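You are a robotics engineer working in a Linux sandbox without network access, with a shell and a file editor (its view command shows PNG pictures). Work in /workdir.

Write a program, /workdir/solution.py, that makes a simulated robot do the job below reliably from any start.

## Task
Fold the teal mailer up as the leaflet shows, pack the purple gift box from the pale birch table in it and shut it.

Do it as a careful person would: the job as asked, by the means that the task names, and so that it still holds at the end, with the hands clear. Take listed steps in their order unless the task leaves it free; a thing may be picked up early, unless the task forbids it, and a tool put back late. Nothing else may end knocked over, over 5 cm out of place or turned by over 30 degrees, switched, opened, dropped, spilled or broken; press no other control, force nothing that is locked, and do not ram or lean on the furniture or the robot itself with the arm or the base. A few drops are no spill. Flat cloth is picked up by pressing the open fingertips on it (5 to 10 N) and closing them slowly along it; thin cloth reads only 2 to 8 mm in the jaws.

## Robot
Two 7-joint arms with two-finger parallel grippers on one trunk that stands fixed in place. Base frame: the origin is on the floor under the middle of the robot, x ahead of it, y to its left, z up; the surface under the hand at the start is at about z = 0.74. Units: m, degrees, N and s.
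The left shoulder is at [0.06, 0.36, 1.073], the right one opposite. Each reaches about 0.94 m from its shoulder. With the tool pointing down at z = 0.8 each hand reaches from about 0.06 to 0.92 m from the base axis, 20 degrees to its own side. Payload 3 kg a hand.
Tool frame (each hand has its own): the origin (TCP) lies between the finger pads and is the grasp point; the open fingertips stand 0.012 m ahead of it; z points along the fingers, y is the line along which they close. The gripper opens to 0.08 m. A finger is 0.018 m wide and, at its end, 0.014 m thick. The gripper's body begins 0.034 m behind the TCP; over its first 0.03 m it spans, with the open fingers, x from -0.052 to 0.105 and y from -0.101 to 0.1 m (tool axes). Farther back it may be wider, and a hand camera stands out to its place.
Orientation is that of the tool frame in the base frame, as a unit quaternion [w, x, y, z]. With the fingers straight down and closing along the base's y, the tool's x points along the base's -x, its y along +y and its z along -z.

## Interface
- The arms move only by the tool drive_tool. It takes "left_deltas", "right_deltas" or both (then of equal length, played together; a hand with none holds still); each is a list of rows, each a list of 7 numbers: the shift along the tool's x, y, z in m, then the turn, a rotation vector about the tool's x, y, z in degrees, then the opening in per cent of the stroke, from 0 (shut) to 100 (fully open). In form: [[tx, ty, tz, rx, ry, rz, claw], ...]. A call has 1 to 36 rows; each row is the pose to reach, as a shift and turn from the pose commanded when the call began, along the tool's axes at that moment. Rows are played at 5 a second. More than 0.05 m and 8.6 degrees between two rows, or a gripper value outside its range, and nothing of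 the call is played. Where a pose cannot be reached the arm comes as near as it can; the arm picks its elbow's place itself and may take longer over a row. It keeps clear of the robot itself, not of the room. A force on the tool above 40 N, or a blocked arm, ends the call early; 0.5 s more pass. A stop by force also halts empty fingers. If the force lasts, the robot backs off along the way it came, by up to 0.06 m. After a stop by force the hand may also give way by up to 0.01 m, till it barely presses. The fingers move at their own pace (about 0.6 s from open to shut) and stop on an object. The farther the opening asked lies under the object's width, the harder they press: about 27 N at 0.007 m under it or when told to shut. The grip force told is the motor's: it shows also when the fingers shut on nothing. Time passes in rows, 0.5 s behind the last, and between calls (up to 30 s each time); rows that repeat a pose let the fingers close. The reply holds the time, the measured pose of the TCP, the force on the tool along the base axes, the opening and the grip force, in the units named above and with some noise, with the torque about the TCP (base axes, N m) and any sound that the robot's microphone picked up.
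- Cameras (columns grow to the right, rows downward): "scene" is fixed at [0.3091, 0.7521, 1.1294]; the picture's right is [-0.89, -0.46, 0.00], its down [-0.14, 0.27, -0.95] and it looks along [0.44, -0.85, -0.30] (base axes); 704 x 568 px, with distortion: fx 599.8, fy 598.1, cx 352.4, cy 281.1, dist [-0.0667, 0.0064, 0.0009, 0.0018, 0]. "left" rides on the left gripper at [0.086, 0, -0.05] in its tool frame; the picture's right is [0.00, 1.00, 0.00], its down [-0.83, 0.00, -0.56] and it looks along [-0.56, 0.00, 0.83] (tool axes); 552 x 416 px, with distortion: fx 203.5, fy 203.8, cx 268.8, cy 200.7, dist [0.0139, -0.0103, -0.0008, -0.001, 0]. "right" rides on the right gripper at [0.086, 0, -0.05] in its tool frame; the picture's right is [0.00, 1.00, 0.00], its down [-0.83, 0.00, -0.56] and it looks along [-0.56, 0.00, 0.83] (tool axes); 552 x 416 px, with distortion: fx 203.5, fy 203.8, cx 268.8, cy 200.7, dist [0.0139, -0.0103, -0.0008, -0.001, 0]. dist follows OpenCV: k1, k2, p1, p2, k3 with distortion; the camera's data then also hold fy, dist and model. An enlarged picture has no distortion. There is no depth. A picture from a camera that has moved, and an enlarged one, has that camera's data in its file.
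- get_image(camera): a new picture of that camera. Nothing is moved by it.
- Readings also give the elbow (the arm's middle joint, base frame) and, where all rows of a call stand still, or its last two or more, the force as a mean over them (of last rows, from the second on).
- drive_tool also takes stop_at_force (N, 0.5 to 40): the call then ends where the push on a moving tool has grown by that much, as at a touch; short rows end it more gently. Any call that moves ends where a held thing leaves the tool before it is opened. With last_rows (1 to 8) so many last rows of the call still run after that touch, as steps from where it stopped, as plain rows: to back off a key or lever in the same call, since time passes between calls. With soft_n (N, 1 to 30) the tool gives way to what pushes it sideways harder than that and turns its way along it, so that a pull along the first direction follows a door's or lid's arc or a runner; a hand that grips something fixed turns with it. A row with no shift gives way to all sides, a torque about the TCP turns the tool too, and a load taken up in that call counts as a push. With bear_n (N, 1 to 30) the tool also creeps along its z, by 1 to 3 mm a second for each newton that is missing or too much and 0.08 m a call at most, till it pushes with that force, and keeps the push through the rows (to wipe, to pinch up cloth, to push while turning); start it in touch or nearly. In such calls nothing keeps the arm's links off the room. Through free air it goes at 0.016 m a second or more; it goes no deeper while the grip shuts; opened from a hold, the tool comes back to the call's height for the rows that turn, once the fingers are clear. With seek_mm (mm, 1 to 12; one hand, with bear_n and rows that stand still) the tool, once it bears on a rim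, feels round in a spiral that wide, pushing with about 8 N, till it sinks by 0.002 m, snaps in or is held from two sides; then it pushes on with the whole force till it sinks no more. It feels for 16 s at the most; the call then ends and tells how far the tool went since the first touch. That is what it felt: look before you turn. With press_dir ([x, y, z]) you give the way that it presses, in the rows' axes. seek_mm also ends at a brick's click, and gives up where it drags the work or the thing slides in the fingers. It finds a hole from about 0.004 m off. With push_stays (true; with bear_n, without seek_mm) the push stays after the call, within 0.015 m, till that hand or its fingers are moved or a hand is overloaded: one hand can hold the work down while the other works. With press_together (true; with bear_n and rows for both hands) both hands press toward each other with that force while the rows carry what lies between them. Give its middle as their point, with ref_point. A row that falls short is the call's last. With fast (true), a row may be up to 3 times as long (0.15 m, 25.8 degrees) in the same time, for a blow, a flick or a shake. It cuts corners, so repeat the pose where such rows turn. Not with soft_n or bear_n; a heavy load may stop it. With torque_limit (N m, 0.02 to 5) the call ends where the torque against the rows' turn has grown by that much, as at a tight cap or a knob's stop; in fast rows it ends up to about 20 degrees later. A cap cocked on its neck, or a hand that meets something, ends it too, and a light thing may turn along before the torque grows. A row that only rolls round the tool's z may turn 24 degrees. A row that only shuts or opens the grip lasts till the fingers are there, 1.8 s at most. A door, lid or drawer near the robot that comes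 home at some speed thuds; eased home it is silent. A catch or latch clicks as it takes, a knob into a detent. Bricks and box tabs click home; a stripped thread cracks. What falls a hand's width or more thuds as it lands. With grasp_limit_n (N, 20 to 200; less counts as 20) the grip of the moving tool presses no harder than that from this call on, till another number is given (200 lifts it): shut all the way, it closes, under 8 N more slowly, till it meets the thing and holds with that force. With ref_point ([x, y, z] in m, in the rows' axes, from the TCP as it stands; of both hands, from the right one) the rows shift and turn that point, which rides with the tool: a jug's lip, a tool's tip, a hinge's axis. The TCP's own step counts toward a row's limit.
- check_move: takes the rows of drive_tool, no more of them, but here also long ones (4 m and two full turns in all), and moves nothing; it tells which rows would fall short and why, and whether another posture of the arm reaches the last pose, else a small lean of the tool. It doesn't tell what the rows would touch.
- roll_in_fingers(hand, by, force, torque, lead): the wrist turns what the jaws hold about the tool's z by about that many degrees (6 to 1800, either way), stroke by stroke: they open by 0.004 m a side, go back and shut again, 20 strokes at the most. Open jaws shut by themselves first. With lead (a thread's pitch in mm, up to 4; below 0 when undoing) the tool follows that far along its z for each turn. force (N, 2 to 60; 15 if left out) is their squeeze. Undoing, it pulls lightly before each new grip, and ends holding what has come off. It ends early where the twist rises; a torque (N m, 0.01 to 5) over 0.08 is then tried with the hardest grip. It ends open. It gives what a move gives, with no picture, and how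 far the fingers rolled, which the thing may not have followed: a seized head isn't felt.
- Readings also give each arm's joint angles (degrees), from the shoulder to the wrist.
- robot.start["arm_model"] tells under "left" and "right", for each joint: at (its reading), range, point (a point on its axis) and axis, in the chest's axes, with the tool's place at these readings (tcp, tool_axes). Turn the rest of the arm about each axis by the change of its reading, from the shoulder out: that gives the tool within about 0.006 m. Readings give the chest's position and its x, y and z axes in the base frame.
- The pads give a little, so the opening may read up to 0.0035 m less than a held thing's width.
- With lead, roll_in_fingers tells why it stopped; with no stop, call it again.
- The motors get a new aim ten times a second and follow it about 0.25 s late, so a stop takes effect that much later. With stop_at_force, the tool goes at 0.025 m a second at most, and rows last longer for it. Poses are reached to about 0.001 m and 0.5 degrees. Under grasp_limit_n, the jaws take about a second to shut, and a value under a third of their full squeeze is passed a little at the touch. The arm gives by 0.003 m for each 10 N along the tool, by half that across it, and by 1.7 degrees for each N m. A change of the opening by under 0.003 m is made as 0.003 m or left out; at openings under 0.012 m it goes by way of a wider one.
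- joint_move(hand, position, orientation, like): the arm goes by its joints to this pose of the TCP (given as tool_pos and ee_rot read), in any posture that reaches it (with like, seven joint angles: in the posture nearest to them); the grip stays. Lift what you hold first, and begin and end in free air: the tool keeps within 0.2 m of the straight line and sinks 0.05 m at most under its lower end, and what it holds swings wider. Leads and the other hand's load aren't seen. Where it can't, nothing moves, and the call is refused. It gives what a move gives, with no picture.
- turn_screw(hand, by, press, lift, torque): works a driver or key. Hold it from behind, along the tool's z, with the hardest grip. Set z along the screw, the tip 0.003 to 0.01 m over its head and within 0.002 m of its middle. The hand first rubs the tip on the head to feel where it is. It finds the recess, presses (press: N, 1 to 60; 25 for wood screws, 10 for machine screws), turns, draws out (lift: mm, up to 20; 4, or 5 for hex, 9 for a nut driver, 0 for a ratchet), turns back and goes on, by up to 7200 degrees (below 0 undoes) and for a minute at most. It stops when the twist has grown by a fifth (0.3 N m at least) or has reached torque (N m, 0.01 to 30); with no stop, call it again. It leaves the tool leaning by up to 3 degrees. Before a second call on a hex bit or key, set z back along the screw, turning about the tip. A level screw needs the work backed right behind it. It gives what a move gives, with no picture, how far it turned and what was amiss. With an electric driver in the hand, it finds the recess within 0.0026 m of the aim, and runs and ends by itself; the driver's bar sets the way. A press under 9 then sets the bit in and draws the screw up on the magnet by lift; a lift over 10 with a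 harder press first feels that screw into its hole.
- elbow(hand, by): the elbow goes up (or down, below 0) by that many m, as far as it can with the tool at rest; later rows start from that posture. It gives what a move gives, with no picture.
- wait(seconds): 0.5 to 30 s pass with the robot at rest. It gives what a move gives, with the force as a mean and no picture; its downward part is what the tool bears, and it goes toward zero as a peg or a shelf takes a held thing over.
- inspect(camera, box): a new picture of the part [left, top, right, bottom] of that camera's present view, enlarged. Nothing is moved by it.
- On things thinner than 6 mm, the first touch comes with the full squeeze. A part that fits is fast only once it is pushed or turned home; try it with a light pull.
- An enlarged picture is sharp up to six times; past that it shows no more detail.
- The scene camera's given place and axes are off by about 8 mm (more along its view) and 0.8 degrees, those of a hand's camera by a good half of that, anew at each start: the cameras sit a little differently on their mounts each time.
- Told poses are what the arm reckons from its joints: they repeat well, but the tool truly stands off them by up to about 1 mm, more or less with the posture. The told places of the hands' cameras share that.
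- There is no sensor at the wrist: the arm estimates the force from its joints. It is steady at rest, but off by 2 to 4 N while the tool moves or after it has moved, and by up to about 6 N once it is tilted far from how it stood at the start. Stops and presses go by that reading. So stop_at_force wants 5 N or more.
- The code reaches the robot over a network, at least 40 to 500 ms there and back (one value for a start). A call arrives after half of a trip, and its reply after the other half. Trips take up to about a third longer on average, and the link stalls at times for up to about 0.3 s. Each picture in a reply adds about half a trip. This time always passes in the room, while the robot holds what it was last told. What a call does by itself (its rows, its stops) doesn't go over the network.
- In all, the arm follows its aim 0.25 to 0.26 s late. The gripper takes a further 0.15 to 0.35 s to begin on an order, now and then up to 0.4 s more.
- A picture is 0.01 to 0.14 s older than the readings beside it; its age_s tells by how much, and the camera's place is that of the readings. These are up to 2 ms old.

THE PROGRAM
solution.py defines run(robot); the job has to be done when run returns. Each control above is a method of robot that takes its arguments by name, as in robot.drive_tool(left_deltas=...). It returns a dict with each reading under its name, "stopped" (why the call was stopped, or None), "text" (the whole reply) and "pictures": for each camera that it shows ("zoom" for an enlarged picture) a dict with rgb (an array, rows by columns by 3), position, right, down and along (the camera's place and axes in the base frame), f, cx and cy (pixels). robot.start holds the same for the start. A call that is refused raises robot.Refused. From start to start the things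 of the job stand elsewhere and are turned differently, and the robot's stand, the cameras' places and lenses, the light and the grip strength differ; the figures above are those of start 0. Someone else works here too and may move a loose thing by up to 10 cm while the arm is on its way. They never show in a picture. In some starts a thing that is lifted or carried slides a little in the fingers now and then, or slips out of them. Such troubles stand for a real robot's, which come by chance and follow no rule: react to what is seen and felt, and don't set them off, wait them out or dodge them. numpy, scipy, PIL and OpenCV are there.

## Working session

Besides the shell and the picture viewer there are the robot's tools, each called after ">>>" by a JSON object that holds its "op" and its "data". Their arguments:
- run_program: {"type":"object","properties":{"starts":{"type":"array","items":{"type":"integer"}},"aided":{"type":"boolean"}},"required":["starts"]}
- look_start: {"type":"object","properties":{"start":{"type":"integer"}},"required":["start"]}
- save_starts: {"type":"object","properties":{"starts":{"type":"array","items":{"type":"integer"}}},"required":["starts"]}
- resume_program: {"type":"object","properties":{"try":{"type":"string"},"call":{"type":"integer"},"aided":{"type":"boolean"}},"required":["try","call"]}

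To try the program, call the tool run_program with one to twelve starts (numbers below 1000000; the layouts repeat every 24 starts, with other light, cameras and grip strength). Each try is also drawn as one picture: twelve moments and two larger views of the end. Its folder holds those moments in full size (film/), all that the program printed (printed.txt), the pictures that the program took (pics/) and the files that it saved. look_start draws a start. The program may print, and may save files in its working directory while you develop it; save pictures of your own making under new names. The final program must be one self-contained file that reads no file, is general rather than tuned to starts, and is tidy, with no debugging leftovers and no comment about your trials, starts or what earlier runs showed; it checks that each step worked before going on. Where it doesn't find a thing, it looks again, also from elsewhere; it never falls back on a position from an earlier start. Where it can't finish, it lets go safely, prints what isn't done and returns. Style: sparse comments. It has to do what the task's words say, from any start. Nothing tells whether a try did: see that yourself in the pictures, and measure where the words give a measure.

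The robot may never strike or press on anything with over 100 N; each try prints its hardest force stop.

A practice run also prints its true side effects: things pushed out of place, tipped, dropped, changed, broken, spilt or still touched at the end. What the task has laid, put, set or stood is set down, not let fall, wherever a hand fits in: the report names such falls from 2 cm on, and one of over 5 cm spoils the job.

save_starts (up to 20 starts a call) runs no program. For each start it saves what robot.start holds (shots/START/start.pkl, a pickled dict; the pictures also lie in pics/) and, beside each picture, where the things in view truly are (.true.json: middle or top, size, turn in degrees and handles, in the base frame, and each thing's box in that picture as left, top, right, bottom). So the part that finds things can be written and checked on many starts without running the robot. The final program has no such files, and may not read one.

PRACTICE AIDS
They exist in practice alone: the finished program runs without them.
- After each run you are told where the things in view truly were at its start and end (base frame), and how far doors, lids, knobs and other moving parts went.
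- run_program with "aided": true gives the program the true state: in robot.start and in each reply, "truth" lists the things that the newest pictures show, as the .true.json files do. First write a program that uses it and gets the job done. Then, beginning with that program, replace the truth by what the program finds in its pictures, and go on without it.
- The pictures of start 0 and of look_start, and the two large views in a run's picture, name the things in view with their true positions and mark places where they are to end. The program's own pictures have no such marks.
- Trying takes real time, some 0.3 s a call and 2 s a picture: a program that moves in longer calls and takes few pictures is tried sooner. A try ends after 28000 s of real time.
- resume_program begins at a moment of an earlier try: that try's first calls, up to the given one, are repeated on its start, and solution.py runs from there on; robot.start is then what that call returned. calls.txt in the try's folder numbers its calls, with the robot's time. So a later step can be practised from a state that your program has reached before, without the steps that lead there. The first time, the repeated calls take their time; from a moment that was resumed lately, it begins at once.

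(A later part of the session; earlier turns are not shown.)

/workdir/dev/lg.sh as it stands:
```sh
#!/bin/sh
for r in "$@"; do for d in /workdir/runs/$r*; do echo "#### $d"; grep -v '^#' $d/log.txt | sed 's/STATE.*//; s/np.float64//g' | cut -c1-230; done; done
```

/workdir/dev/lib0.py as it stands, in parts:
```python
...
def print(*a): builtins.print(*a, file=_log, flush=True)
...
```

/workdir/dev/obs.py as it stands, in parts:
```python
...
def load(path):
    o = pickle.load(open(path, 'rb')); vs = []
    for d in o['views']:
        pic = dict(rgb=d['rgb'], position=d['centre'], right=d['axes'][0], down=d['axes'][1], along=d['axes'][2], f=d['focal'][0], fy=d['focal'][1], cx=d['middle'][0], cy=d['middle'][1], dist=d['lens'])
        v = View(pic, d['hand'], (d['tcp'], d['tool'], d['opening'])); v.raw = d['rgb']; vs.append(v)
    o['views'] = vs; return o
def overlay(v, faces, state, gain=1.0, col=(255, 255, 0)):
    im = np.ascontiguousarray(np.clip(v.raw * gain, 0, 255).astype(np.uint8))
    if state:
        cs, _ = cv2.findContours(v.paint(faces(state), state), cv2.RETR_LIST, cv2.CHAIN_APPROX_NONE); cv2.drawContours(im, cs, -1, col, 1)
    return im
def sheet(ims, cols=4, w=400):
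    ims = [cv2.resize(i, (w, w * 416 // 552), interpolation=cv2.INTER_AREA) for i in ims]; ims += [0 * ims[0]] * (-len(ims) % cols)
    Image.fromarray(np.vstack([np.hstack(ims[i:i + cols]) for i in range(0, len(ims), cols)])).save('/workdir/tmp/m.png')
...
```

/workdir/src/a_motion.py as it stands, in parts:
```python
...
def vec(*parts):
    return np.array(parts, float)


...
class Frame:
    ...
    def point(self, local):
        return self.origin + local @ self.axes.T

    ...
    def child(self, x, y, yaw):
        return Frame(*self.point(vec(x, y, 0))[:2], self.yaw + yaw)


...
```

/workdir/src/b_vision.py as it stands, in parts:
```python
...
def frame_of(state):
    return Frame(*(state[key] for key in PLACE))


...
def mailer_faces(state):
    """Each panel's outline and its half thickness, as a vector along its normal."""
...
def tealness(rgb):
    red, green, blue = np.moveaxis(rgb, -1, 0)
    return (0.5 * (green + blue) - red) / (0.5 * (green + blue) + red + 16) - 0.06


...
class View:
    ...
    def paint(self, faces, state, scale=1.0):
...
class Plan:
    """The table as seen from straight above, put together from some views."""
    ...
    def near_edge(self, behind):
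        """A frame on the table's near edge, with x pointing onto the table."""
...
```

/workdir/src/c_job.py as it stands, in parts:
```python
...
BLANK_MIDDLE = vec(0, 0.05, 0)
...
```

```bash
cd /workdir; dev/lg.sh 057 | cut -c1-260; for s in 1 8 10; do echo "--- $s"; grep '^#' runs/057_start$s/log.txt | tail -8 | cut -c1-300; done
```

```text
#### /workdir/runs/057_start1
   survey obs01 true=(0.751,0.249,45.0) err=(-6.1,-2.3,1.0)
   station [0.5771 0.16   0.74  ] -7.951386703658792e-15 true edge 0.5800000000000001 parking [ 0.6521 -0.22    0.74  ] gift {'x': (0.7494579059715185), 'y': (-0.056723990729357535), 'yaw': (306.04544114374715)} {'x': 0.746, 'y': 
== put the gift box aside (call 5, t=10.1) 
   gift obs02 [  0.7447  -0.0501 122.2711] true {'x': 0.746, 'y': -0.054, 'yaw': -58.0, 'lift': -0.0004999999999999449}
   gift obs03 [  0.7454  -0.0506 122.3986] true {'x': 0.746, 'y': -0.054, 'yaw': -58.0, 'lift': -0.0004999999999999449}
   gift obs04 [  0.654   -0.2233 269.9476] true {'x': 0.652, 'y': -0.223, 'yaw': -90.0, 'lift': -0.0004999999999999449}
   look obs05 true=(0.751,0.249,45.0) err=(0.8,-0.2,-1.4) ba=-0/-6 li=-0/7
== bring the blank to the table's edge (call 21, t=39.5) 
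   look obs06 true=(0.722,0.202,44.0) err=(1.4,0.7,-0.7) ba=-0/-8 li=0/9
   look obs07 true=(0.701,0.173,23.0) err=(1.0,1.4,-1.1) ba=-0/-8 li=0/8
   look obs08 true=(0.662,0.159,1.0) err=(3.2,2.5,-0.0) fr=-0/-9 ba=-0/-8 li=0/8
   look obs09 true=(0.625,0.157,1.0) err=(3.4,2.5,-0.1) fr=0/-9 ba=0/-7 li=-0/7
   look obs10 true=(0.596,0.158,0.0) err=(3.3,2.6,-0.1) fr=-0/-9 ba=-0/-8 li=0/8
   calibrate obs11 true=(0.596,0.158,0.0) err=(0.2,0.7,-0.1) fr=-0/-9 ba=-0/-8 li=0/8
   station [0.5768 0.16   0.74  ] -7.951386703658792e-15 mount [-0.0021 -0.0052 -0.0035 -0.1871  0.3356  0.2538 -0.0007  0.0043  0.001  -0.0722  0.3729  0.5705]
== bring the blank to the table's edge (call 69, t=122.3) 
   look obs12 true=(0.602,0.16,0.0) err=(1.0,0.9,0.1) fr=-0/-8 ba=-0/-7 li=0/7
== raise the front wall (call 75, t=133.9) 
   look obs13 true=(0.603,0.161,0.0) err=(0.1,-2.7,-0.3) fr=83/98 ba=0/-7 li=0/8
== raise the back wall (call 85, t=165.9) 
   look obs14 true=(0.603,0.16,0.0) err=(0.9,-3.0,0.4) fr=83/98 ba=77/77 li=-21/-24
== move the mailer (call 99, t=212.7) 
   look obs15 true=(0.637,0.161,-90.0) err=(-0.7,-1.0,-0.2)
== fold the left ears (call 106, t=231.2) 
   look obs16 true=(0.637,0.162,-90.0) err=(-1.0,-1.5,-0.1) lfe=83/84 lbe=84/85
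== fold the right ears (call 121, t=280.8) 
   look obs17 true=(0.637,0.162,-90.0) err=(-4.3,-0.7,-0.3) lfe=83/84 lbe=84/85 rfe=83/84 rbe=81/108
== move the mailer (call 137, t=332.1) 
   look obs18 true=(0.606,0.161,-97.0) err=(0.0,-1.1,-0.3) lfe=83/84 lbe=84/85 rfe=83/84 rbe=81/108
== raise the right side (call 144, t=347.9) 
   look obs19 true=(0.607,0.16,-97.0) err=(-1.4,1.3,-0.2) lfe=83/84 lbe=84/85 rfe=83/84 rbe=81/108 ro=40/40
== lock the right side (call 152, t=369.8) 
   look obs20 true=(0.613,0.158,-101.0) err=(-1.1,-1.1,-0.1) li=-24/-19 lfe=83/84 lbe=85/85 rfe=89/95 rbe=89/115 ro=89/100 rt=86/40 ri=93/26
== move the mailer (call 167, t=407.5) 
   look obs21 true=(0.606,0.16,-83.0) err=(0.6,-0.2,-0.4) li=-24/-20 lfe=83/84 lbe=84/85 rfe=89/95 rbe=89/115 ro=89/100 rt=86/40 ri=94/26
== raise the left side (call 174, t=424.4) 
   look obs22 true=(0.607,0.161,-83.0) err=(-0.1,-1.7,-0.5) li=-24/-20 lbe=84/85 lo=40/40 rfe=89/95 rbe=89/115 ro=89/100 rt=86/40 ri=94/26
== lock the left side (call 182, t=447.6) 
   look obs23 true=(0.608,0.16,-84.0) err=(0.7,-1.3,-0.6) li=-24/-21 lbe=89/107 lo=89/95 lt=90/104 li=89/90 rfe=89/95 rbe=89/115 ro=89/100 rt=86/40 ri=94/26
== move the mailer (call 193, t=480.0) 
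   look obs24 true=(0.621,0.162,-90.0) err=(2.1,-2.5,-0.4) lfe=89/87 lbe=89/107 lo=89/95 lt=90/104 li=89/90 rfe=89/95 rbe=89/115 ro=89/100 rt=86/40 ri=94/26
== bend the wings (call 200, t=496.0) 
#### /workdir/runs/057_start10
   survey obs01 true=(0.663,0.238,-52.0) err=(3.4,4.9,-0.2)
   station [0.5321 0.12   0.74  ] -7.951386703658792e-15 true edge 0.53 parking [ 0.6071 -0.26    0.74  ] gift {'x': (0.8618482617135724), 'y': (0.026628825333538567), 'yaw': (40.190724499238634)} {'x': 0.815, 'y': -0.001, 'yaw': 
== put the gift box aside (call 5, t=9.9) 
   look obs02 true=(0.663,0.238,-52.0) err=(-3.9,5.5,0.1)
   look obs03 true=(0.663,0.238,-52.0) err=(-4.7,4.2,0.0)
   look obs04 true=(0.663,0.238,-52.0) err=(-4.7,4.6,0.0)
   look obs05 true=(0.663,0.238,-52.0) err=(-4.5,4.7,0.1)
#### /workdir/runs/057_start8
   survey obs01 true=(0.774,0.164,63.0) err=(-7.3,5.1,0.0)
   station [0.6271 0.16   0.74  ] -7.951386703658792e-15 true edge 0.63 parking [ 0.7021 -0.22    0.74  ] gift {'x': (0.8078165728019768), 'y': (-0.1286019249389581), 'yaw': (168.91495286217042)} {'x': 0.809, 'y': -0.132, 'yaw': -
== put the gift box aside (call 5, t=9.6) 
   gift obs02 [ 0.7353 -0.1451  9.7952] true {'x': 0.739, 'y': -0.141, 'yaw': -174.0, 'lift': -0.0004999999999999449}
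   gift obs03 [  0.7426  -0.1427 185.4248] true {'x': 0.739, 'y': -0.141, 'yaw': -174.0, 'lift': -0.0004999999999999449}
   gift obs04 [  0.7038  -0.2217 269.7151] true {'x': 0.702, 'y': -0.223, 'yaw': -90.0, 'lift': -0.0004999999999999449}
   look obs05 true=(0.774,0.164,63.0) err=(4.7,4.4,0.1) li=-0/6
== bring the blank to the table's edge (call 25, t=51.0) 
   look obs06 true=(0.767,0.174,64.0) err=(5.2,4.4,-0.5) li=-0/7
   look obs07 true=(0.765,0.178,64.0) err=(4.8,4.8,-0.4) ba=0/-5 li=-0/7
   look obs08 true=(0.763,0.18,64.0) err=(5.3,4.2,-0.4) ba=0/-5 li=-0/7
   look obs09 true=(0.763,0.181,64.0) err=(4.6,4.3,-0.4) ba=-0/-5 li=-0/7
   look obs10 true=(0.763,0.181,64.0) err=(4.4,4.7,-0.4) ba=0/-5 li=-0/7
   look obs11 true=(0.763,0.182,64.0) err=(4.4,4.3,-0.4) ba=-0/-5 li=0/8
   look obs12 true=(0.763,0.182,64.0) err=(4.4,4.6,-0.4) ba=-0/-5 li=-0/7
   look obs13 true=(0.762,0.182,64.0) err=(5.2,4.8,-0.4) ba=-0/-5 li=-0/7
   look obs14 true=(0.762,0.182,64.0) err=(5.2,4.6,-0.4) ba=0/-5 li=-0/7
   look obs15 true=(0.762,0.182,64.0) err=(5.2,4.9,-0.4) ba=-0/-5 li=0/7
   look obs16 true=(0.762,0.182,64.0) err=(5.3,4.9,-0.4) ba=-0/-5 li=0/8
   look obs17 true=(0.762,0.183,64.0) err=(5.3,4.3,-0.4) ba=-0/-5 li=0/7
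   look obs18 true=(0.762,0.183,64.0) err=(4.8,4.4,-0.4) ba=0/-5 li=-0/7
   look obs19 true=(0.762,0.183,64.0) err=(4.9,4.5,-0.4) ba=0/-5 li=-0/7
   look obs20 true=(0.762,0.183,64.0) err=(4.8,4.5,-0.4) ba=0/-5 li=-0/7
   look obs21 true=(0.762,0.183,64.0) err=(5.0,4.5,-0.4) ba=0/-5 li=-0/7
   look obs22 true=(0.762,0.183,64.0) err=(5.0,4.4,-0.4) ba=-0/-5 li=-0/7
   look obs23 true=(0.762,0.183,64.0) err=(5.0,4.5,-0.4) ba=0/-5 li=0/7
   look obs24 true=(0.762,0.183,64.0) err=(4.9,4.4,-0.4) ba=0/-5 li=0/7
   look obs25 true=(0.762,0.183,64.0) err=(4.8,4.1,-0.4) ba=-0/-5 li=0/7
--- 1
#195 t=488.7 drive n=6 l p=[0.5601 0.1236 0.7668] F=[-0.2, 1.3, 1.1] w=0.0018 g=22.0 q=[-40  69  66 118 -81  59 -14] 
#196 t=489.9 drive n=3 l p=[0.5701 0.1297 0.7674] F=[-0.4, 0.1, -0.3] w=0.0018 g=22.2 q=[-40  69  66 117 -80  60 -21] 
#197 t=492.4 drive n=6 l p=[0.5701 0.1297 0.7674] F=[-0.4, -0.1, 0.0] w=0.036 g=0.1 q=[-40  69  66 117 -80  60 -21] 
#198 t=496.0 drive n=15 l p=[0.6166 0.4097 1.0405] F=[-0.2, 0.6, -0.4] w=0.0801 g=0.1 q=[-90  68  99 121 -57  68 -30] r p=[ 0.6166 -0.0895  1.0401] F=[2.3, 0.6, 0.3] w=0.0801 g=0.1 q=[-52  59  92 115 -61  59   0] 
#201 t=504.1 drive n=30 l p=[0.7001 0.3061 0.842 ] F=[-1.9, 1.7, 1.1] w=0.0399 g=0.2 q=[-55  76  58  88  14  67  86] r p=[0.6977 0.0112 0.8413] F=[3.9, 3.9, 3.2] w=0.0399 g=0.1 q=[-28  84  65  88  18  38  91] 
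#202 t=507.4 drive n=9 l p=[0.6998 0.2645 0.8423] F=[-0.7, 2.7, 1.7] w=0.0018 g=21.9 q=[-52  76  59  91  15  62  86] r p=[0.6982 0.0527 0.8416] F=[3.1, 3.9, 3.5] w=0.0015 g=21.6 q=[-21  83  64  84  22  37  90] 
#203 t=513.9 drive n=21 l p=[0.6723 0.2996 0.8529] F=[-1.1, 0.7, -0.6] w=0.0198 g=0.1 q=[-66  66  64 118  24  28  86] r p=[0.6705 0.017  0.8533] F=[3.4, 4.9, 2.6] w=0.0195 g=0.1 q=[ -1  46  31 101 100  31  55] 
#204 t=517.5 drive n=27 l p=[0.6533 0.3376 1.0003] F=[0.3, 1.9, -0.3] w=0.0801 g=0.1 q=[-49  10  45 130  86  38 119] r p=[ 0.6507 -0.0214  1.002 ] F=[3.4, 2.3, 1.8] w=0.0801 g=0.2 q=[ -3  24  39 108 124   4 104] left hand out of reach, approached as far as the arm can: row 12 (row 12: joint 7 at its
--- 8
#134 t=267.3 drive n=15 l p=[0.7491 0.2105 0.7592] F=[0.0, 0.9, -1.3] w=0.0 g=30.4 q=[-35  80  64  83 -68  60 -51] 
#135 t=268.9 drive n=4 l p=[0.7495 0.2108 0.7548] F=[-1.1, 1.4, 3.9] w=0.0 g=30.6 q=[-34  80  63  82 -68  60 -51] 
#136 t=269.9 drive n=1 l p=[0.7492 0.2109 0.7548] F=[0.6, 0.2, 3.4] w=0.0 g=30.8 q=[-34  80  63  83 -68  60 -51] 
#137 t=273.3 drive n=13 l p=[0.6662 0.4099 1.041 ] F=[-0.9, 0.3, -0.3] w=0.0796 g=0.0 q=[-82  60  92 112 -50  64 -36] r p=[ 0.6667 -0.0902  1.0406] F=[-0.8, 0.9, 0.0] w=0.078 g=0.1 q=[-46  60  88 105 -59  61  -5] 
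#140 t=278.8 drive n=15 l p=[0.749  0.2112 0.7593] F=[1.1, 0.0, -0.4] w=0.0 g=21.1 q=[-34  79  63  83 -67  60 -51] 
#141 t=280.4 drive n=4 l p=[0.7489 0.2113 0.7548] F=[0.6, 1.0, 3.2] w=0.0 g=21.3 q=[-34  79  62  83 -67  59 -51] 
#142 t=281.4 drive n=1 l p=[0.7489 0.2113 0.7548] F=[0.4, 1.2, 3.9] w=0.0 g=20.9 q=[-34  79  62  83 -67  59 -51] 
#143 t=284.8 drive n=13 l p=[0.6666 0.4092 1.0406] F=[0.3, -0.1, -1.0] w=0.0799 g=0.0 q=[-82  60  92 112 -50  64 -35] r p=[ 0.6666 -0.0903  1.0403] F=[-0.1, -1.4, -0.9] w=0.078 g=0.0 q=[-46  60  88 105 -59  60  -5] 
--- 10
#18 t=33.8 drive n=18 r p=[0.841  0.0143 0.985 ] F=[-1.7, -0.1, -0.2] w=0.0 g=21.2 q=[ 11  77  66  28 -71  72  22] right hand out of reach, approached as far as the arm can: row 10 (row 10: the arm is stretched; short by 0.029 m and 4.0 degrees)
#19 t=36.9 drive n=10 l p=[0.572  0.3699 1.0398] F=[-0.2, -0.2, -0.9] w=0.0799 g=0.1 q=[-94  73 104 130 -61  70 -23] r p=[ 0.5713 -0.1291  1.0398] F=[-0.3, 0.5, 0.4] w=0.0799 g=0.0 q=[-64  60  98 127 -62  58   2] 
#20 t=37.6 joint n=0 l p=[0.5719 0.3703 1.0398] F=[-0.4, -0.1, -1.0] w=0.0799 g=0.0 q=[-94  73 104 130 -61  70 -23] 
#21 t=38.6 joint n=0 r p=[ 0.5719 -0.1298  1.0395] F=[0.0, 1.1, -0.4] w=0.0799 g=0.1 q=[-63  65  99 126 -66  63   3] 
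#24 t=42.5 drive n=18 r p=[0.8409 0.0142 0.9846] F=[-0.1, 0.0, -0.2] w=0.0 g=18.5 q=[ 11  78  67  28 -72  72  23] right hand out of reach, approached as far as the arm can: row 10 (row 10: the arm is stretched; short by 0.029 m and 4.0 degrees)
#25 t=45.6 drive n=10 l p=[0.573  0.3696 1.0402] F=[0.0, 0.3, 0.0] w=0.0799 g=0.0 q=[-94  73 104 130 -61  70 -22] r p=[ 0.5729 -0.1296  1.0402] F=[-0.1, 0.3, 0.3] w=0.0799 g=0.0 q=[-64  60  98 126 -61  58   1] 
#26 t=46.3 joint n=0 l p=[0.5719 0.3699 1.0401] F=[-0.1, 0.1, 0.1] w=0.0799 g=0.0 q=[-94  73 104 131 -61  70 -22] 
#27 t=47.2 joint n=0 r p=[ 0.572  -0.1298  1.0404] F=[-0.8, -1.2, -0.7] w=0.0799 g=0.0 q=[-63  65  99 126 -66  63   3] 
```

```bash
cd /workdir; cat > dev/t_room.py <<'E'
exec(open('/workdir/dev/obs.py').read().split("if __name__")[0])
ims=[]
for r in sys.argv[1:]:
    o=load(f'/workdir/runs/{r}/obs01.pkl'); plan=Plan(o['views'],{}); edge=plan.near_edge(frame_of(o['got']).point(BLANK_MIDDLE)[0])
    room=plan.room(edge); D=[c.cell_contents for c in room.__closure__ if isinstance(c.cell_contents,np.ndarray)][0]
    im=np.nan_to_num(np.nanmean(plan.layers,0)).astype(np.uint8); im2=im.copy(); im2[D==0]=im2[D==0]//2+np.uint8([120,0,0])
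    ims.append(np.hstack([im[::-1,::-1],im2[::-1,::-1]]))
    print(r,[round(float(room(edge.child(0,y,0).point(vec(0.1,0.05,0)))),3) for y in np.arange(0,0.17,0.02)])
Image.fromarray(np.vstack(ims)).save('/workdir/tmp/m.png')
E
python3 dev/t_room.py 057_start1 057_start8 057_start10
```

```text
057_start1 [0.144, 0.144, 0.146, 0.15, 0.153, 0.157, 0.168, 0.18, 0.192]
057_start8 [0.096, 0.098, 0.1, 0.104, 0.109, 0.122, 0.134, 0.146, 0.16]
057_start10 [0.198, 0.194, 0.195, 0.199, 0.203, 0.207, 0.211, 0.219, 0.231]
```

View /workdir/tmp/m.png

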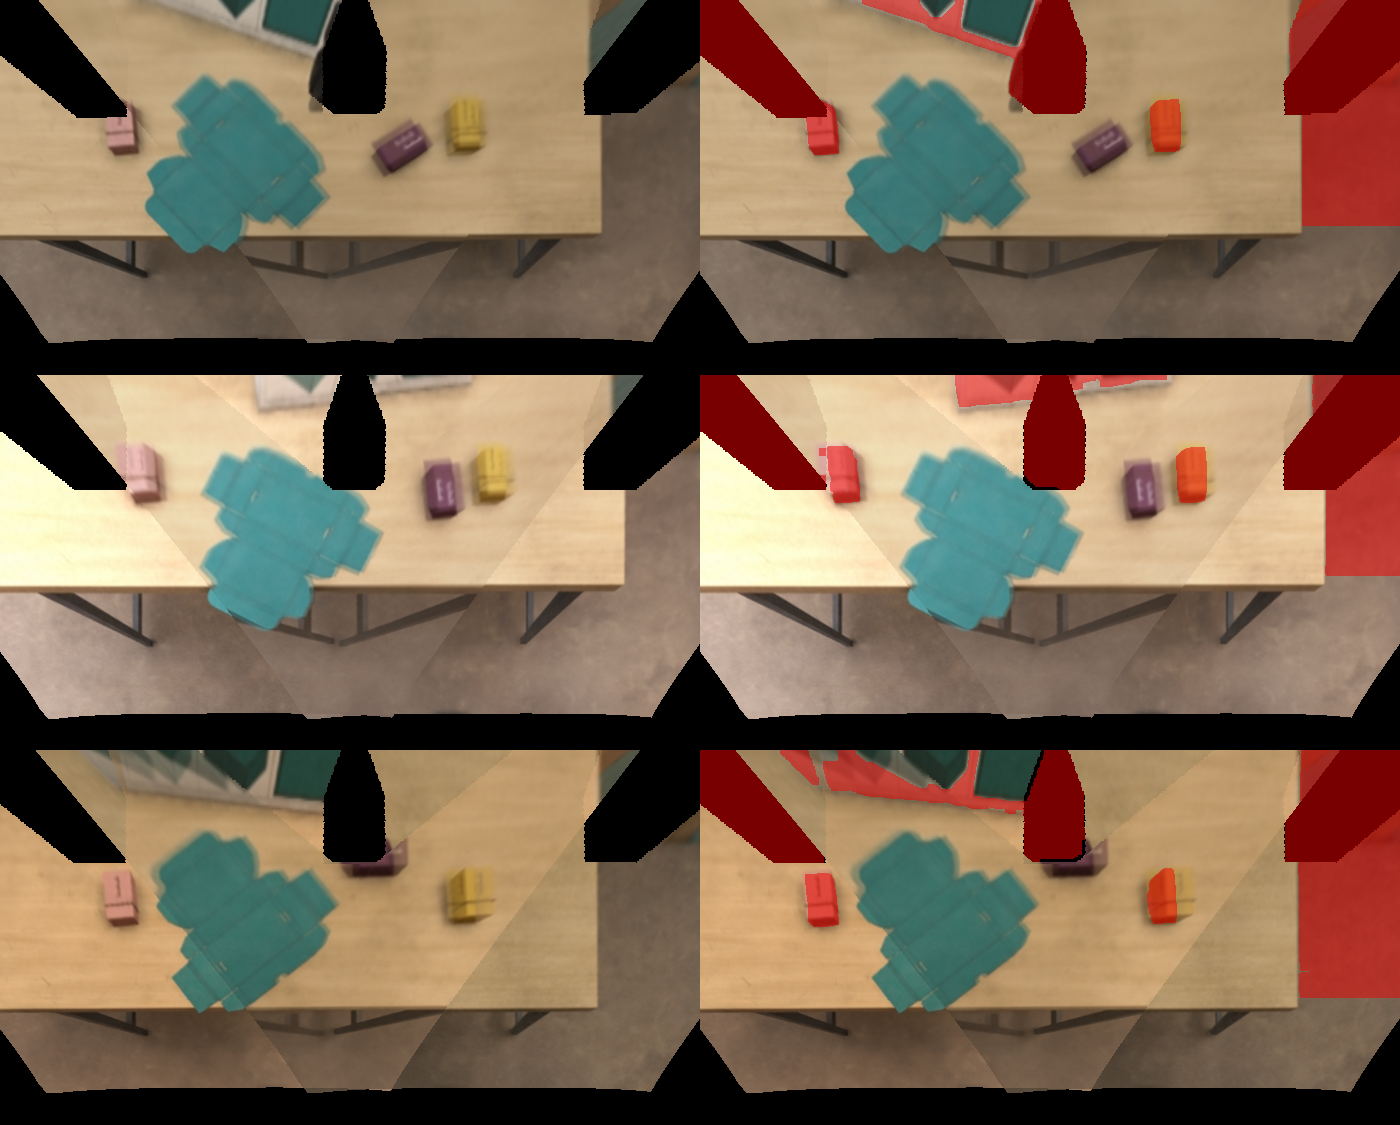

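```bash
cd /workdir; python3 dev/obs.py 4 400 057_start1:1,13,17,20 057_start8:1,6
```

```text
(no output)
```

View /workdir/tmp/m.png

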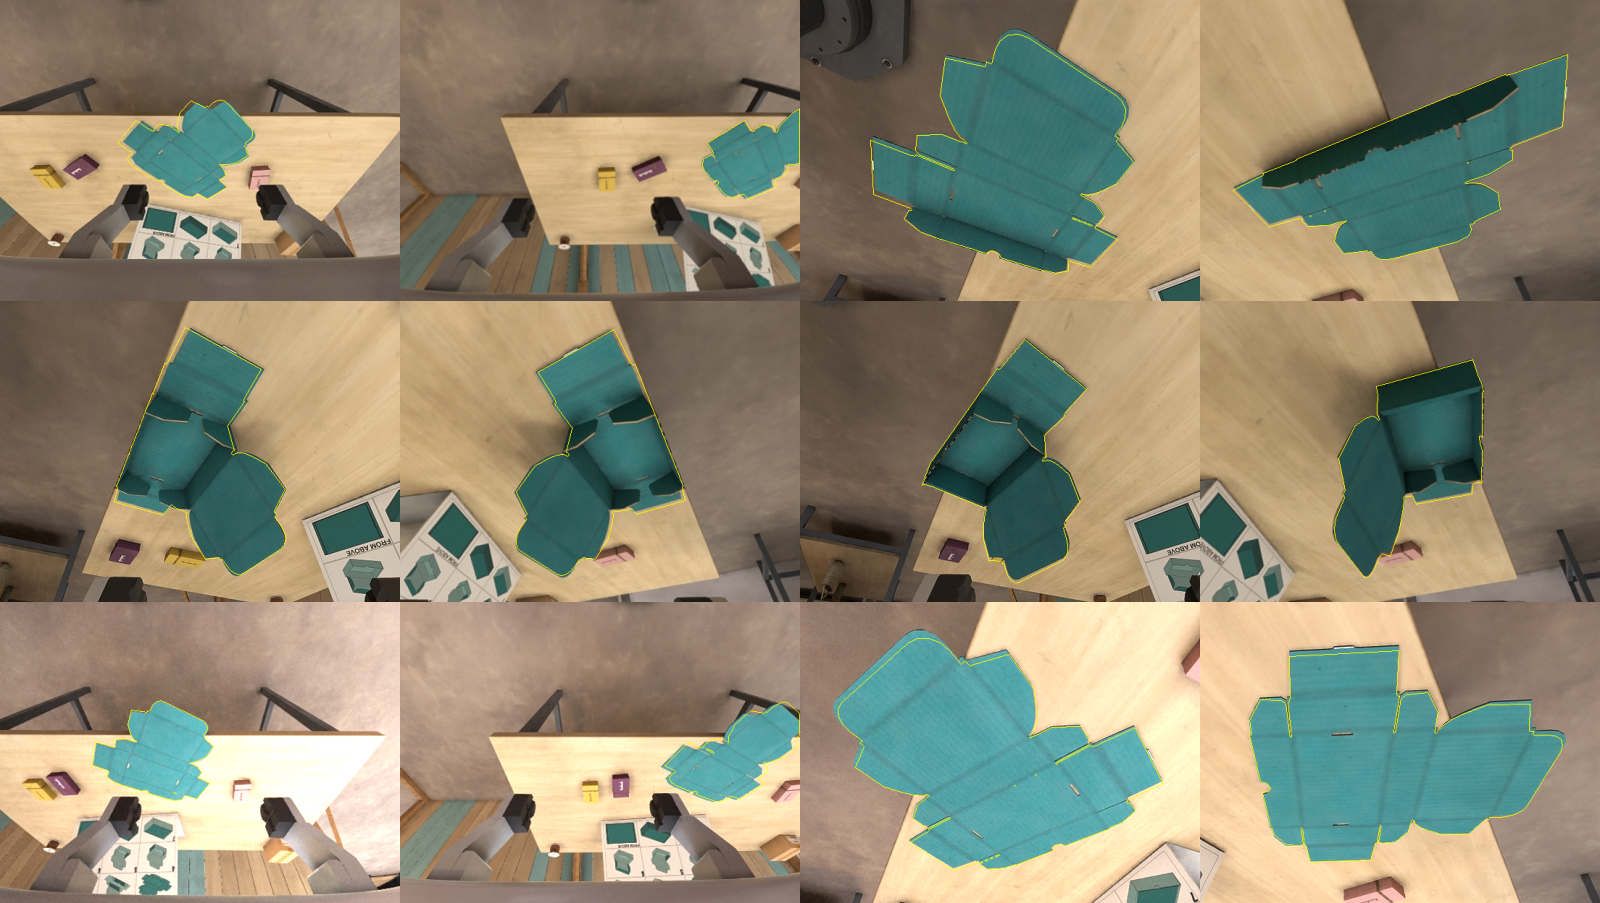

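```bash
cd /workdir; cat > dev/t_fit.py <<'E'
exec(open('/workdir/dev/obs.py').read().split("if __name__")[0])
ims=[]
for a in sys.argv[1:]:
    r,n=a.split(':'); o=load(f'/workdir/runs/{r}/obs{int(n):02d}.pkl')
    for v in o['views']:
        im=overlay(v,mailer_faces,o['got'],1.2); T={**o['got'],**o['truth']}
        cs,_=cv2.findContours(v.paint(mailer_faces(T),T),cv2.RETR_LIST,cv2.CHAIN_APPROX_NONE); cv2.drawContours(im,cs,-1,(255,0,255),1)
        ims.append(im)
    for v in o['views']:
        s=tealness(v.rgb); ims.append(np.uint8(np.dstack([np.clip(-s*1500,0,255),np.clip(s*1500,0,255),0*s])))
sheet(ims,2,780)
E
python3 dev/t_fit.py 057_start1:13
```

```text
(no output)
```

View /workdir/tmp/m.png

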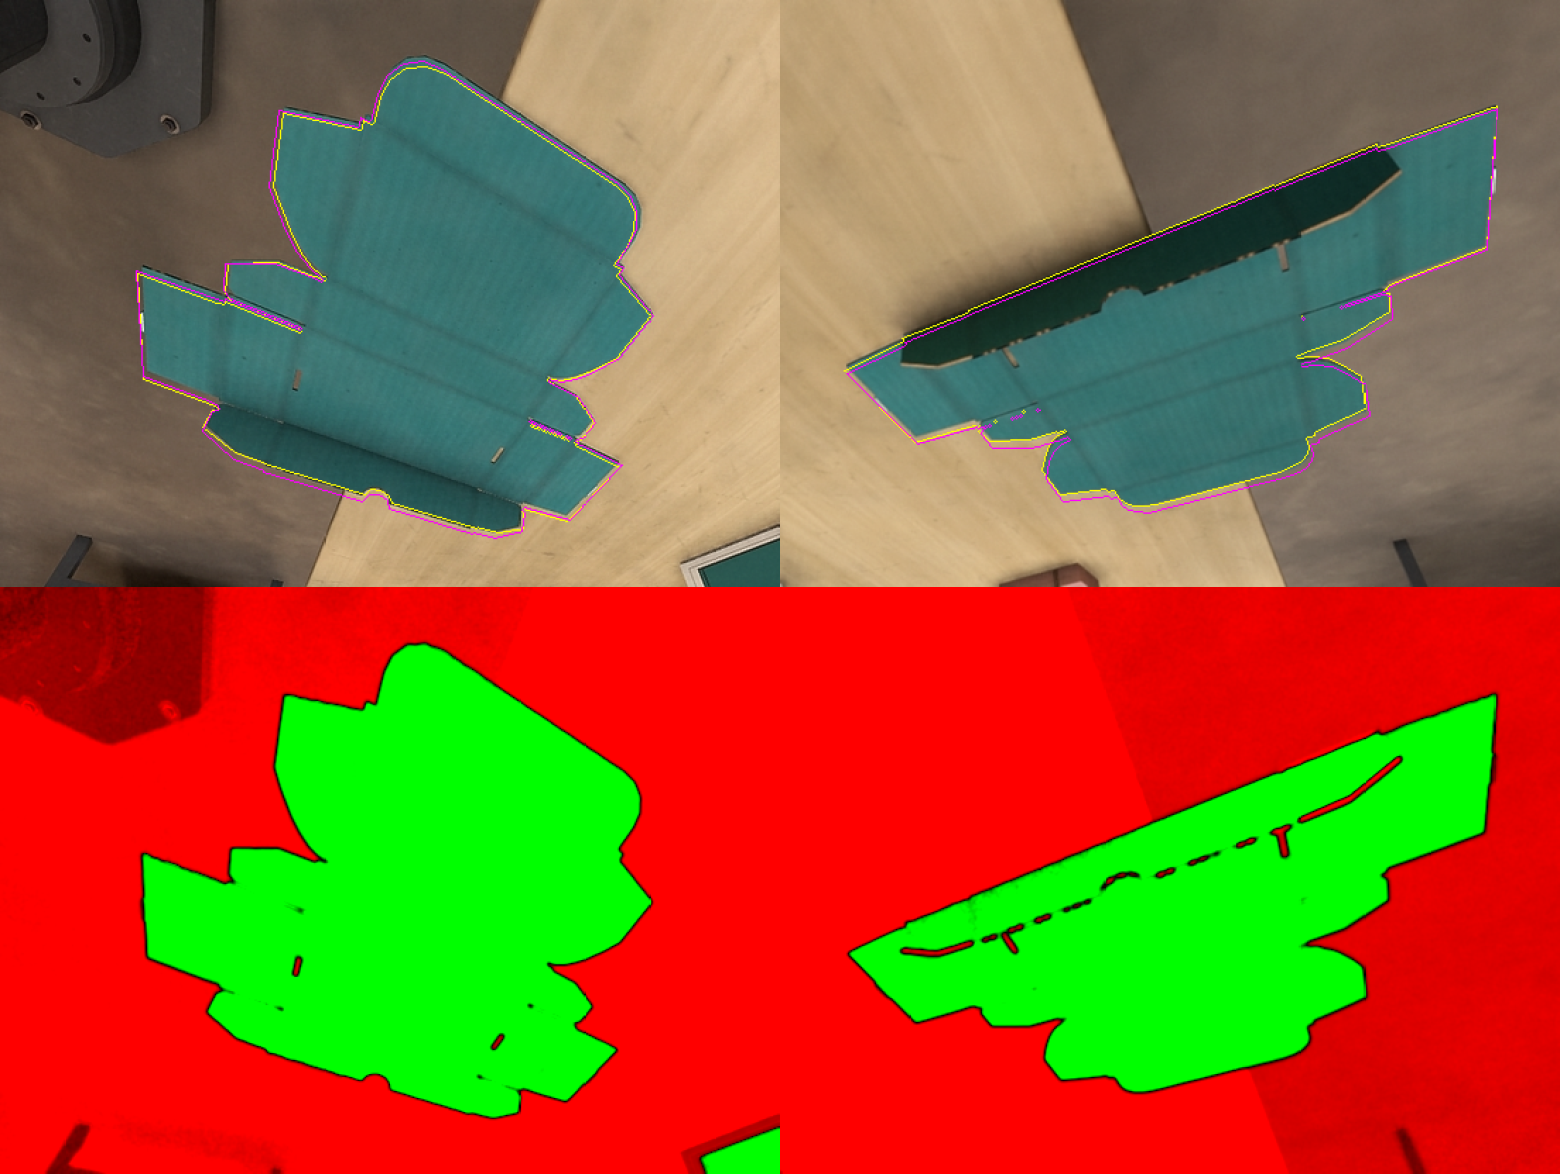

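```bash
cd /workdir; grep -n "def " dev/lib*.py | cut -c1-150; head -60 dev/chk.py; grep -l -i "drag\|slide" dev/e*.py
```

```text
dev/lib0.py:9:def print(*a): builtins.print(*a, file=_log, flush=True)
dev/lib0.py:10:def q2R(q): return Rot.from_quat([q[1], q[2], q[3], q[0]]).as_matrix()
dev/lib0.py:11:def rv(v): return Rot.from_rotvec(np.radians(v)).as_matrix()
dev/lib0.py:12:def unit(v): v = np.asarray(v, float); return v / np.linalg.norm(v)
dev/lib0.py:13:def frame(z, x):
dev/lib0.py:18:    def __init__(s, robot):
dev/lib0.py:21:    def pose(s, h): return np.array(s.last[h + '_tool_pos']), q2R(s.last[h + '_ee_rot'])
dev/lib0.py:22:    def sync(s, h): s.cmd[h] = s.pose(h)
dev/lib0.py:23:    def F(s, h): return np.array(s.last[h + '_wrist_force'])
dev/lib0.py:24:    def line(s, h, way, v=0.04, w=8.0):
dev/lib0.py:36:    def play(s, rows, **kw):
dev/lib0.py:58:    def go(s, h, *way, v=0.04, w=8.0, **kw): return s.play({h: s.line(h, way, v, w)}, **kw)
dev/lib0.py:59:    def both(s, lw, rw, v=0.04, w=8.0, **kw): return s.play({'left': s.line('left', lw, v, w), 'right': s.line('right', rw, v, w)}, **k
dev/lib0.py:60:    def snap(s, cam, name, box=None):
dev/lib0.py:65:    def angles(s, tr=None):
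dev/lib0.py:68:def project(p, P):
dev/lib0.py:71:def zoom_at(b, cam, P, half, name):
dev/lib0.py:76:def mailer(tr):
dev/lib0.py:80:def look(b, name, P=None, half=110):
dev/lib0.py:84:def run(robot):
dev/lib0.py:87:def ang(b, name=None):
dev/lib0.py:94:def where(b):
dev/lib0.py:98:def allang(b, cams=('scene', 'right', 'left')):
dev/lib1.py:1:def yaw_of(M): return np.degrees(np.arctan2(M[1, 0], M[0, 0]))
dev/lib1.py:2:def wrap(a): return (a + 180) % 360 - 180
dev/lib1.py:3:def sind(a): return np.sin(np.radians(a))
dev/lib1.py:4:def cosd(a): return np.cos(np.radians(a))
dev/lib1.py:6:def stroke(b, c, M, pts, d, dpsi, ctr=(0, 0), dz=0.003):
dev/lib1.py:13:def lowest(R, w):
dev/lib1.py:15:def press_pose(P, R, w):
dev/lib1.py:19:def push_pose(o, u, A, lean, L, r, over=0.008, g=0):
dev/lib1.py:25:def place(b, ct, yt, tol=0.004, n=14):
dev/lib1.py:43:def edge_pose(R, local, P, g=0):
dev/lib2.py:2:def leaning(l, lean):
dev/lib2.py:4:def top(p, z=0.97): return np.array([p[0], p[1], max(z, p[2])])
dev/lib2.py:5:def fly(b, h, p, R, g): return [(top(b.cmd[h][0]),), (top(p), R, g), (p,)]
dev/lib2.py:6:def park(b, hands=H):
dev/lib2.py:8:def carry(b, c, M, ct, yt, via=None):
dev/lib2.py:15:def hold_flap(b, c, M, sx, press=0.004):
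dev/lib2.py:18:def ear_pose(c, M, sx, sy, B, phi, gap=0.0, h=0.015, r=0.036, lean=22):
dev/lib2.py:24:def fold_ear(b, c, M, sx, sy, B, most=155):
dev/lib2.py:32:def d2(a): return np.array([cosd(a), 0, sind(a)])
dev/lib2.py:33:def side_pose(c, M, sx, A, roll, lean, w, s=0.036, y=-0.005, gap=0.0):
dev/lib2.py:41:def fold_side(b, c, M, sx):
dev/lib2.py:52:def table_edge(robot):
dev/lib2.py:56:def fold_front(b, c, M, stops=(152,)):
dev/lib2.py:69:def elbows(b, z=1.22):
dev/lib2.py:74:def fold_back(b, c, M, stops=(150, 156, 162)):
dev/lib3.py:1:def hold_ears(b, c, M, sx, lean=35):
dev/lib3.py:6:def hold_base(b, c, M, sx, x=0.04, y=-0.002):
dev/lib3.py:9:def raise_side(b, c, M, sx):
dev/lib3.py:11:    def at(A, r):
dev/lib3.py:21:def wall_grip(c, M, sx, lean, w, x=0.0833, z=0.02):
dev/lib3.py:23:def roll_side(b, c, M, sx):
dev/lib3.py:26:    def tip(A):
dev/lib3.py:39:def hold_wall(b, c, M, sx, lean=35):
dev/lib3.py:43:def rest(b, hands=H):
dev/lib3.py:51:def lid_axes(M, a): return M @ [0, -sind(a), cosd(a)], M @ [0, -cosd(a), -sind(a)]
dev/lib3.py:53:def lid_now(b):
dev/lib3.py:58:def crease(b, h, o, u, n, R, L):
dev/lib3.py:61:    def at(phi, gap=0.0):
dev/lib3.py:74:def fold_wing(b, c, M, sx, a, release=True):
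dev/lib3.py:79:def fold_tuck(b, c, M, a):
dev/lib3.py:81:    def side(a, g=0, out=0.0):
dev/lib4.py:1:def short(b, keys=("l", "llw", "rlw", "tf")):
dev/lib4.py:4:def crease(b, h, o, u, n, R, L, near=False):
dev/lib4.py:7:    def at(uu, pad, w): return o + u * uu + n * (pad - w / 2) - lead, R, w / 0.0008
dev/lib4.py:19:def let_go(b, h, u, n):
dev/lib4.py:22:def wing(b, c, M, sx, a):
dev/lib4.py:25:def roll_lid(b, h, c, M, a0, a1):
dev/lib4.py:28:def hold_wall(b, c, M, sx, lean=35, y=-0.012, yaw=0.3, x=0.0867, press=0.006):
dev/lib4.py:31:def squeeze(b, h, o, u, n, R, L, phi0, near=False):
dev/lib4.py:34:    def at(uu, pad, w): return o + u * uu + n * (pad - w / 2) - lead, R, w / 0.0008
dev/lib4.py:45:def wing(b, c, M, sx, a):
dev/lib4.py:47:    def pinch(be, g, r=0.028):
dev/lib4.py:53:def prebend(b, c, M, a):
dev/lib4.py:55:    def pinch(sx, be, g, r=0.028):
dev/lib4.py:63:def squeeze(b, c, M, sx, a):
dev/lib4.py:68:    def at(uu, pad, w=0.034): return o + u * uu + n * (pad - w / 2) - lead, R, w / 0.0008
dev/lib4.py:78:def tuck(b, c, M, hold=0):
dev/lib4.py:82:    def at(uu, pad, w=0.03): return o + e * uu + n * (pad - w / 2) - lead, R, w / 0.0008
dev/lib4.py:97:def gift(b):
dev/lib4.py:101:def pack(b, c, M, g):
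dev/lib4.py:120:def close(b, c, M, a0):
dev/lib4.py:124:    def pose(P, lean, w):
dev/lib4.py:126:    def on_lid(a, r): return o + d(a) * r + d(a - 90) * (0.001 + (0.0995 - r) * np.tan(np.radians(max(-a, 0))))
dev/lib4.py:127:    def both(a, psi, rt):
import sys; sys.path.insert(0,'/workdir/dev')
from geo import *
sind=lambda a:np.sin(np.radians(a)); cosd=lambda a:np.cos(np.radians(a))
Z=np.array([0,0,1.]); WIDE=[-83,51,98,137,-57,68,50]; HAND={1:'right',-1:'left'}
def leaning(l, lean):
    l = unit(l); return frame(-Z * cosd(lean) - l * sind(lean), l)
def track(h,poses,q=WIDE):
    p0=np.array([0.52,0.28 if h=='left' else -0.28,0.97]);R0=frame([0,0,-1],[-1,0,0]); out=[]
    for p,R,*w in [(np.array([*poses[0][0][:2],0.97]),poses[0][1])]+list(poses):
        d=Rot.from_matrix(R0.T@R).as_rotvec()
        for t in np.linspace(0,1,8): q,e,m=ik(h,p0+(p-p0)*t,R0@Rot.from_rotvec(t*d).as_matrix(),q,it=14)
        p0,R0=p,R
        W={k:v@R.T+p for k,v in hand(w[0] if w else 0).items()}; W.update(links(h,q)); out.append((W,(q.round().astype(int),round(e,4),round(m))))
    return out[1:]
```

```bash
cd /workdir; python3 - <<'E'
import json,pickle,glob
for s in range(24):
    th={}
    for cam in ('scene','left','right'):
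        for t in json.load(open(f'shots/{s}/pics/000_{cam}.true.json'))['things']:
            n=t['name']
            if n=='gift box': n='other%d'%t['yaw'] if t['yaw'] in (3,5) else 'G'
            if n.startswith('teal mailer '): continue
            th[n]=(*t.get('centre',t.get('top'))[:2],t.get('yaw'))
    print(s,th)
E
```

```text
0 {'teal mailer': (0.604, 0.042, -89.0), 'G': (0.67, -0.192, -89.0), 'other3': (0.69, -0.28, 3.0), 'other5': (0.69, 0.4, 5.0)}
1 {'teal mailer': (0.751, 0.249, 45.0), 'G': (0.746, -0.054, -58.0), 'other3': (0.79, -0.18, 3.0), 'other5': (0.79, 0.5, 5.0)}
2 {'teal mailer': (0.643, 0.185, -90.0), 'G': (0.714, -0.098, -50.0), 'other5': (0.69, 0.45, 5.0)}
3 {'teal mailer': (0.704, 0.171, 41.0), 'G': (0.688, -0.11, 160.0), 'other3': (0.74, -0.28, 3.0), 'other5': (0.74, 0.4, 5.0)}
4 {'teal mailer': (0.682, 0.096, -35.0), 'G': (0.699, -0.107, -55.0), 'other3': (0.69, -0.28, 3.0), 'other5': (0.69, 0.4, 5.0)}
5 {'teal mailer': (0.633, 0.043, -97.0), 'G': (0.748, -0.186, 98.0), 'other5': (0.69, 0.35, 5.0), 'other3': (0.69, -0.33, 3.0)}
6 {'teal mailer': (0.649, 0.255, 0.0), 'G': (0.568, -0.061, -17.0), 'other3': (0.69, -0.13, 3.0), 'other5': (0.69, 0.55, 5.0)}
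7 {'teal mailer': (0.675, 0.104, -57.0), 'G': (0.599, -0.23, -176.0), 'other3': (0.74, -0.33, 3.0), 'other5': (0.74, 0.35, 5.0)}
8 {'teal mailer': (0.774, 0.164, 63.0), 'G': (0.809, -0.132, -174.0), 'other3': (0.84, -0.23, 3.0)}
9 {'teal mailer': (0.706, 0.19, 34.0), 'G': (0.635, -0.076, -76.0), 'other3': (0.74, -0.18, 3.0)}
10 {'teal mailer': (0.663, 0.238, -52.0), 'G': (0.815, -0.001, -89.0), 'other3': (0.74, -0.18, 3.0)}
11 {'teal mailer': (0.676, -0.016, 173.0), 'G': (0.64, -0.297, 82.0), 'other3': (0.74, -0.33, 3.0), 'other5': (0.74, 0.35, 5.0)}
12 {'teal mailer': (0.652, 0.009, -89.0), 'G': (0.713, -0.206, -157.0), 'other5': (0.69, 0.35, 5.0), 'other3': (0.69, -0.33, 3.0)}
13 {'teal mailer': (0.673, -0.001, -23.0), 'G': (0.664, -0.166, 49.0), 'other5': (0.74, 0.35, 5.0), 'other3': (0.74, -0.33, 3.0)}
14 {'teal mailer': (0.682, 0.134, 4.0), 'G': (0.723, -0.081, -123.0), 'other5': (0.74, 0.45, 5.0), 'other3': (0.74, -0.23, 3.0)}
15 {'teal mailer': (0.675, 0.209, -24.0), 'G': (0.691, -0.023, 144.0), 'other3': (0.74, -0.13, 3.0)}
16 {'teal mailer': (0.648, 0.067, -47.0), 'G': (0.767, -0.185, -88.0), 'other3': (0.74, -0.28, 3.0)}
17 {'teal mailer': (0.65, 0.157, -63.0), 'G': (0.627, -0.122, 35.0), 'other5': (0.69, 0.4, 5.0), 'other3': (0.69, -0.28, 3.0)}
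18 {'teal mailer': (0.673, 0.277, -119.0), 'G': (0.692, -0.066, -36.0), 'other3': (0.69, -0.18, 3.0), 'other5': (0.69, 0.5, 5.0)}
19 {'teal mailer': (0.615, 0.209, -94.0), 'G': (0.604, -0.027, 128.0), 'other3': (0.69, -0.18, 3.0), 'other5': (0.69, 0.5, 5.0)}
20 {'teal mailer': (0.676, 0.162, -62.0), 'G': (0.573, -0.083, -140.0), 'other5': (0.69, 0.45, 5.0), 'other3': (0.69, -0.23, 3.0)}
21 {'teal mailer': (0.624, 0.11, 129.0), 'G': (0.685, -0.158, -94.0), 'other3': (0.69, -0.28, 3.0)}
22 {'teal mailer': (0.719, 0.241, -174.0), 'G': (0.712, -0.061, 170.0), 'other3': (0.79, -0.18, 3.0), 'other5': (0.79, 0.5, 5.0)}
23 {'teal mailer': (0.681, 0.177, 11.0), 'G': (0.609, -0.098, 49.0), 'other3': (0.69, -0.23, 3.0), 'other5': (0.69, 0.45, 5.0)}
```

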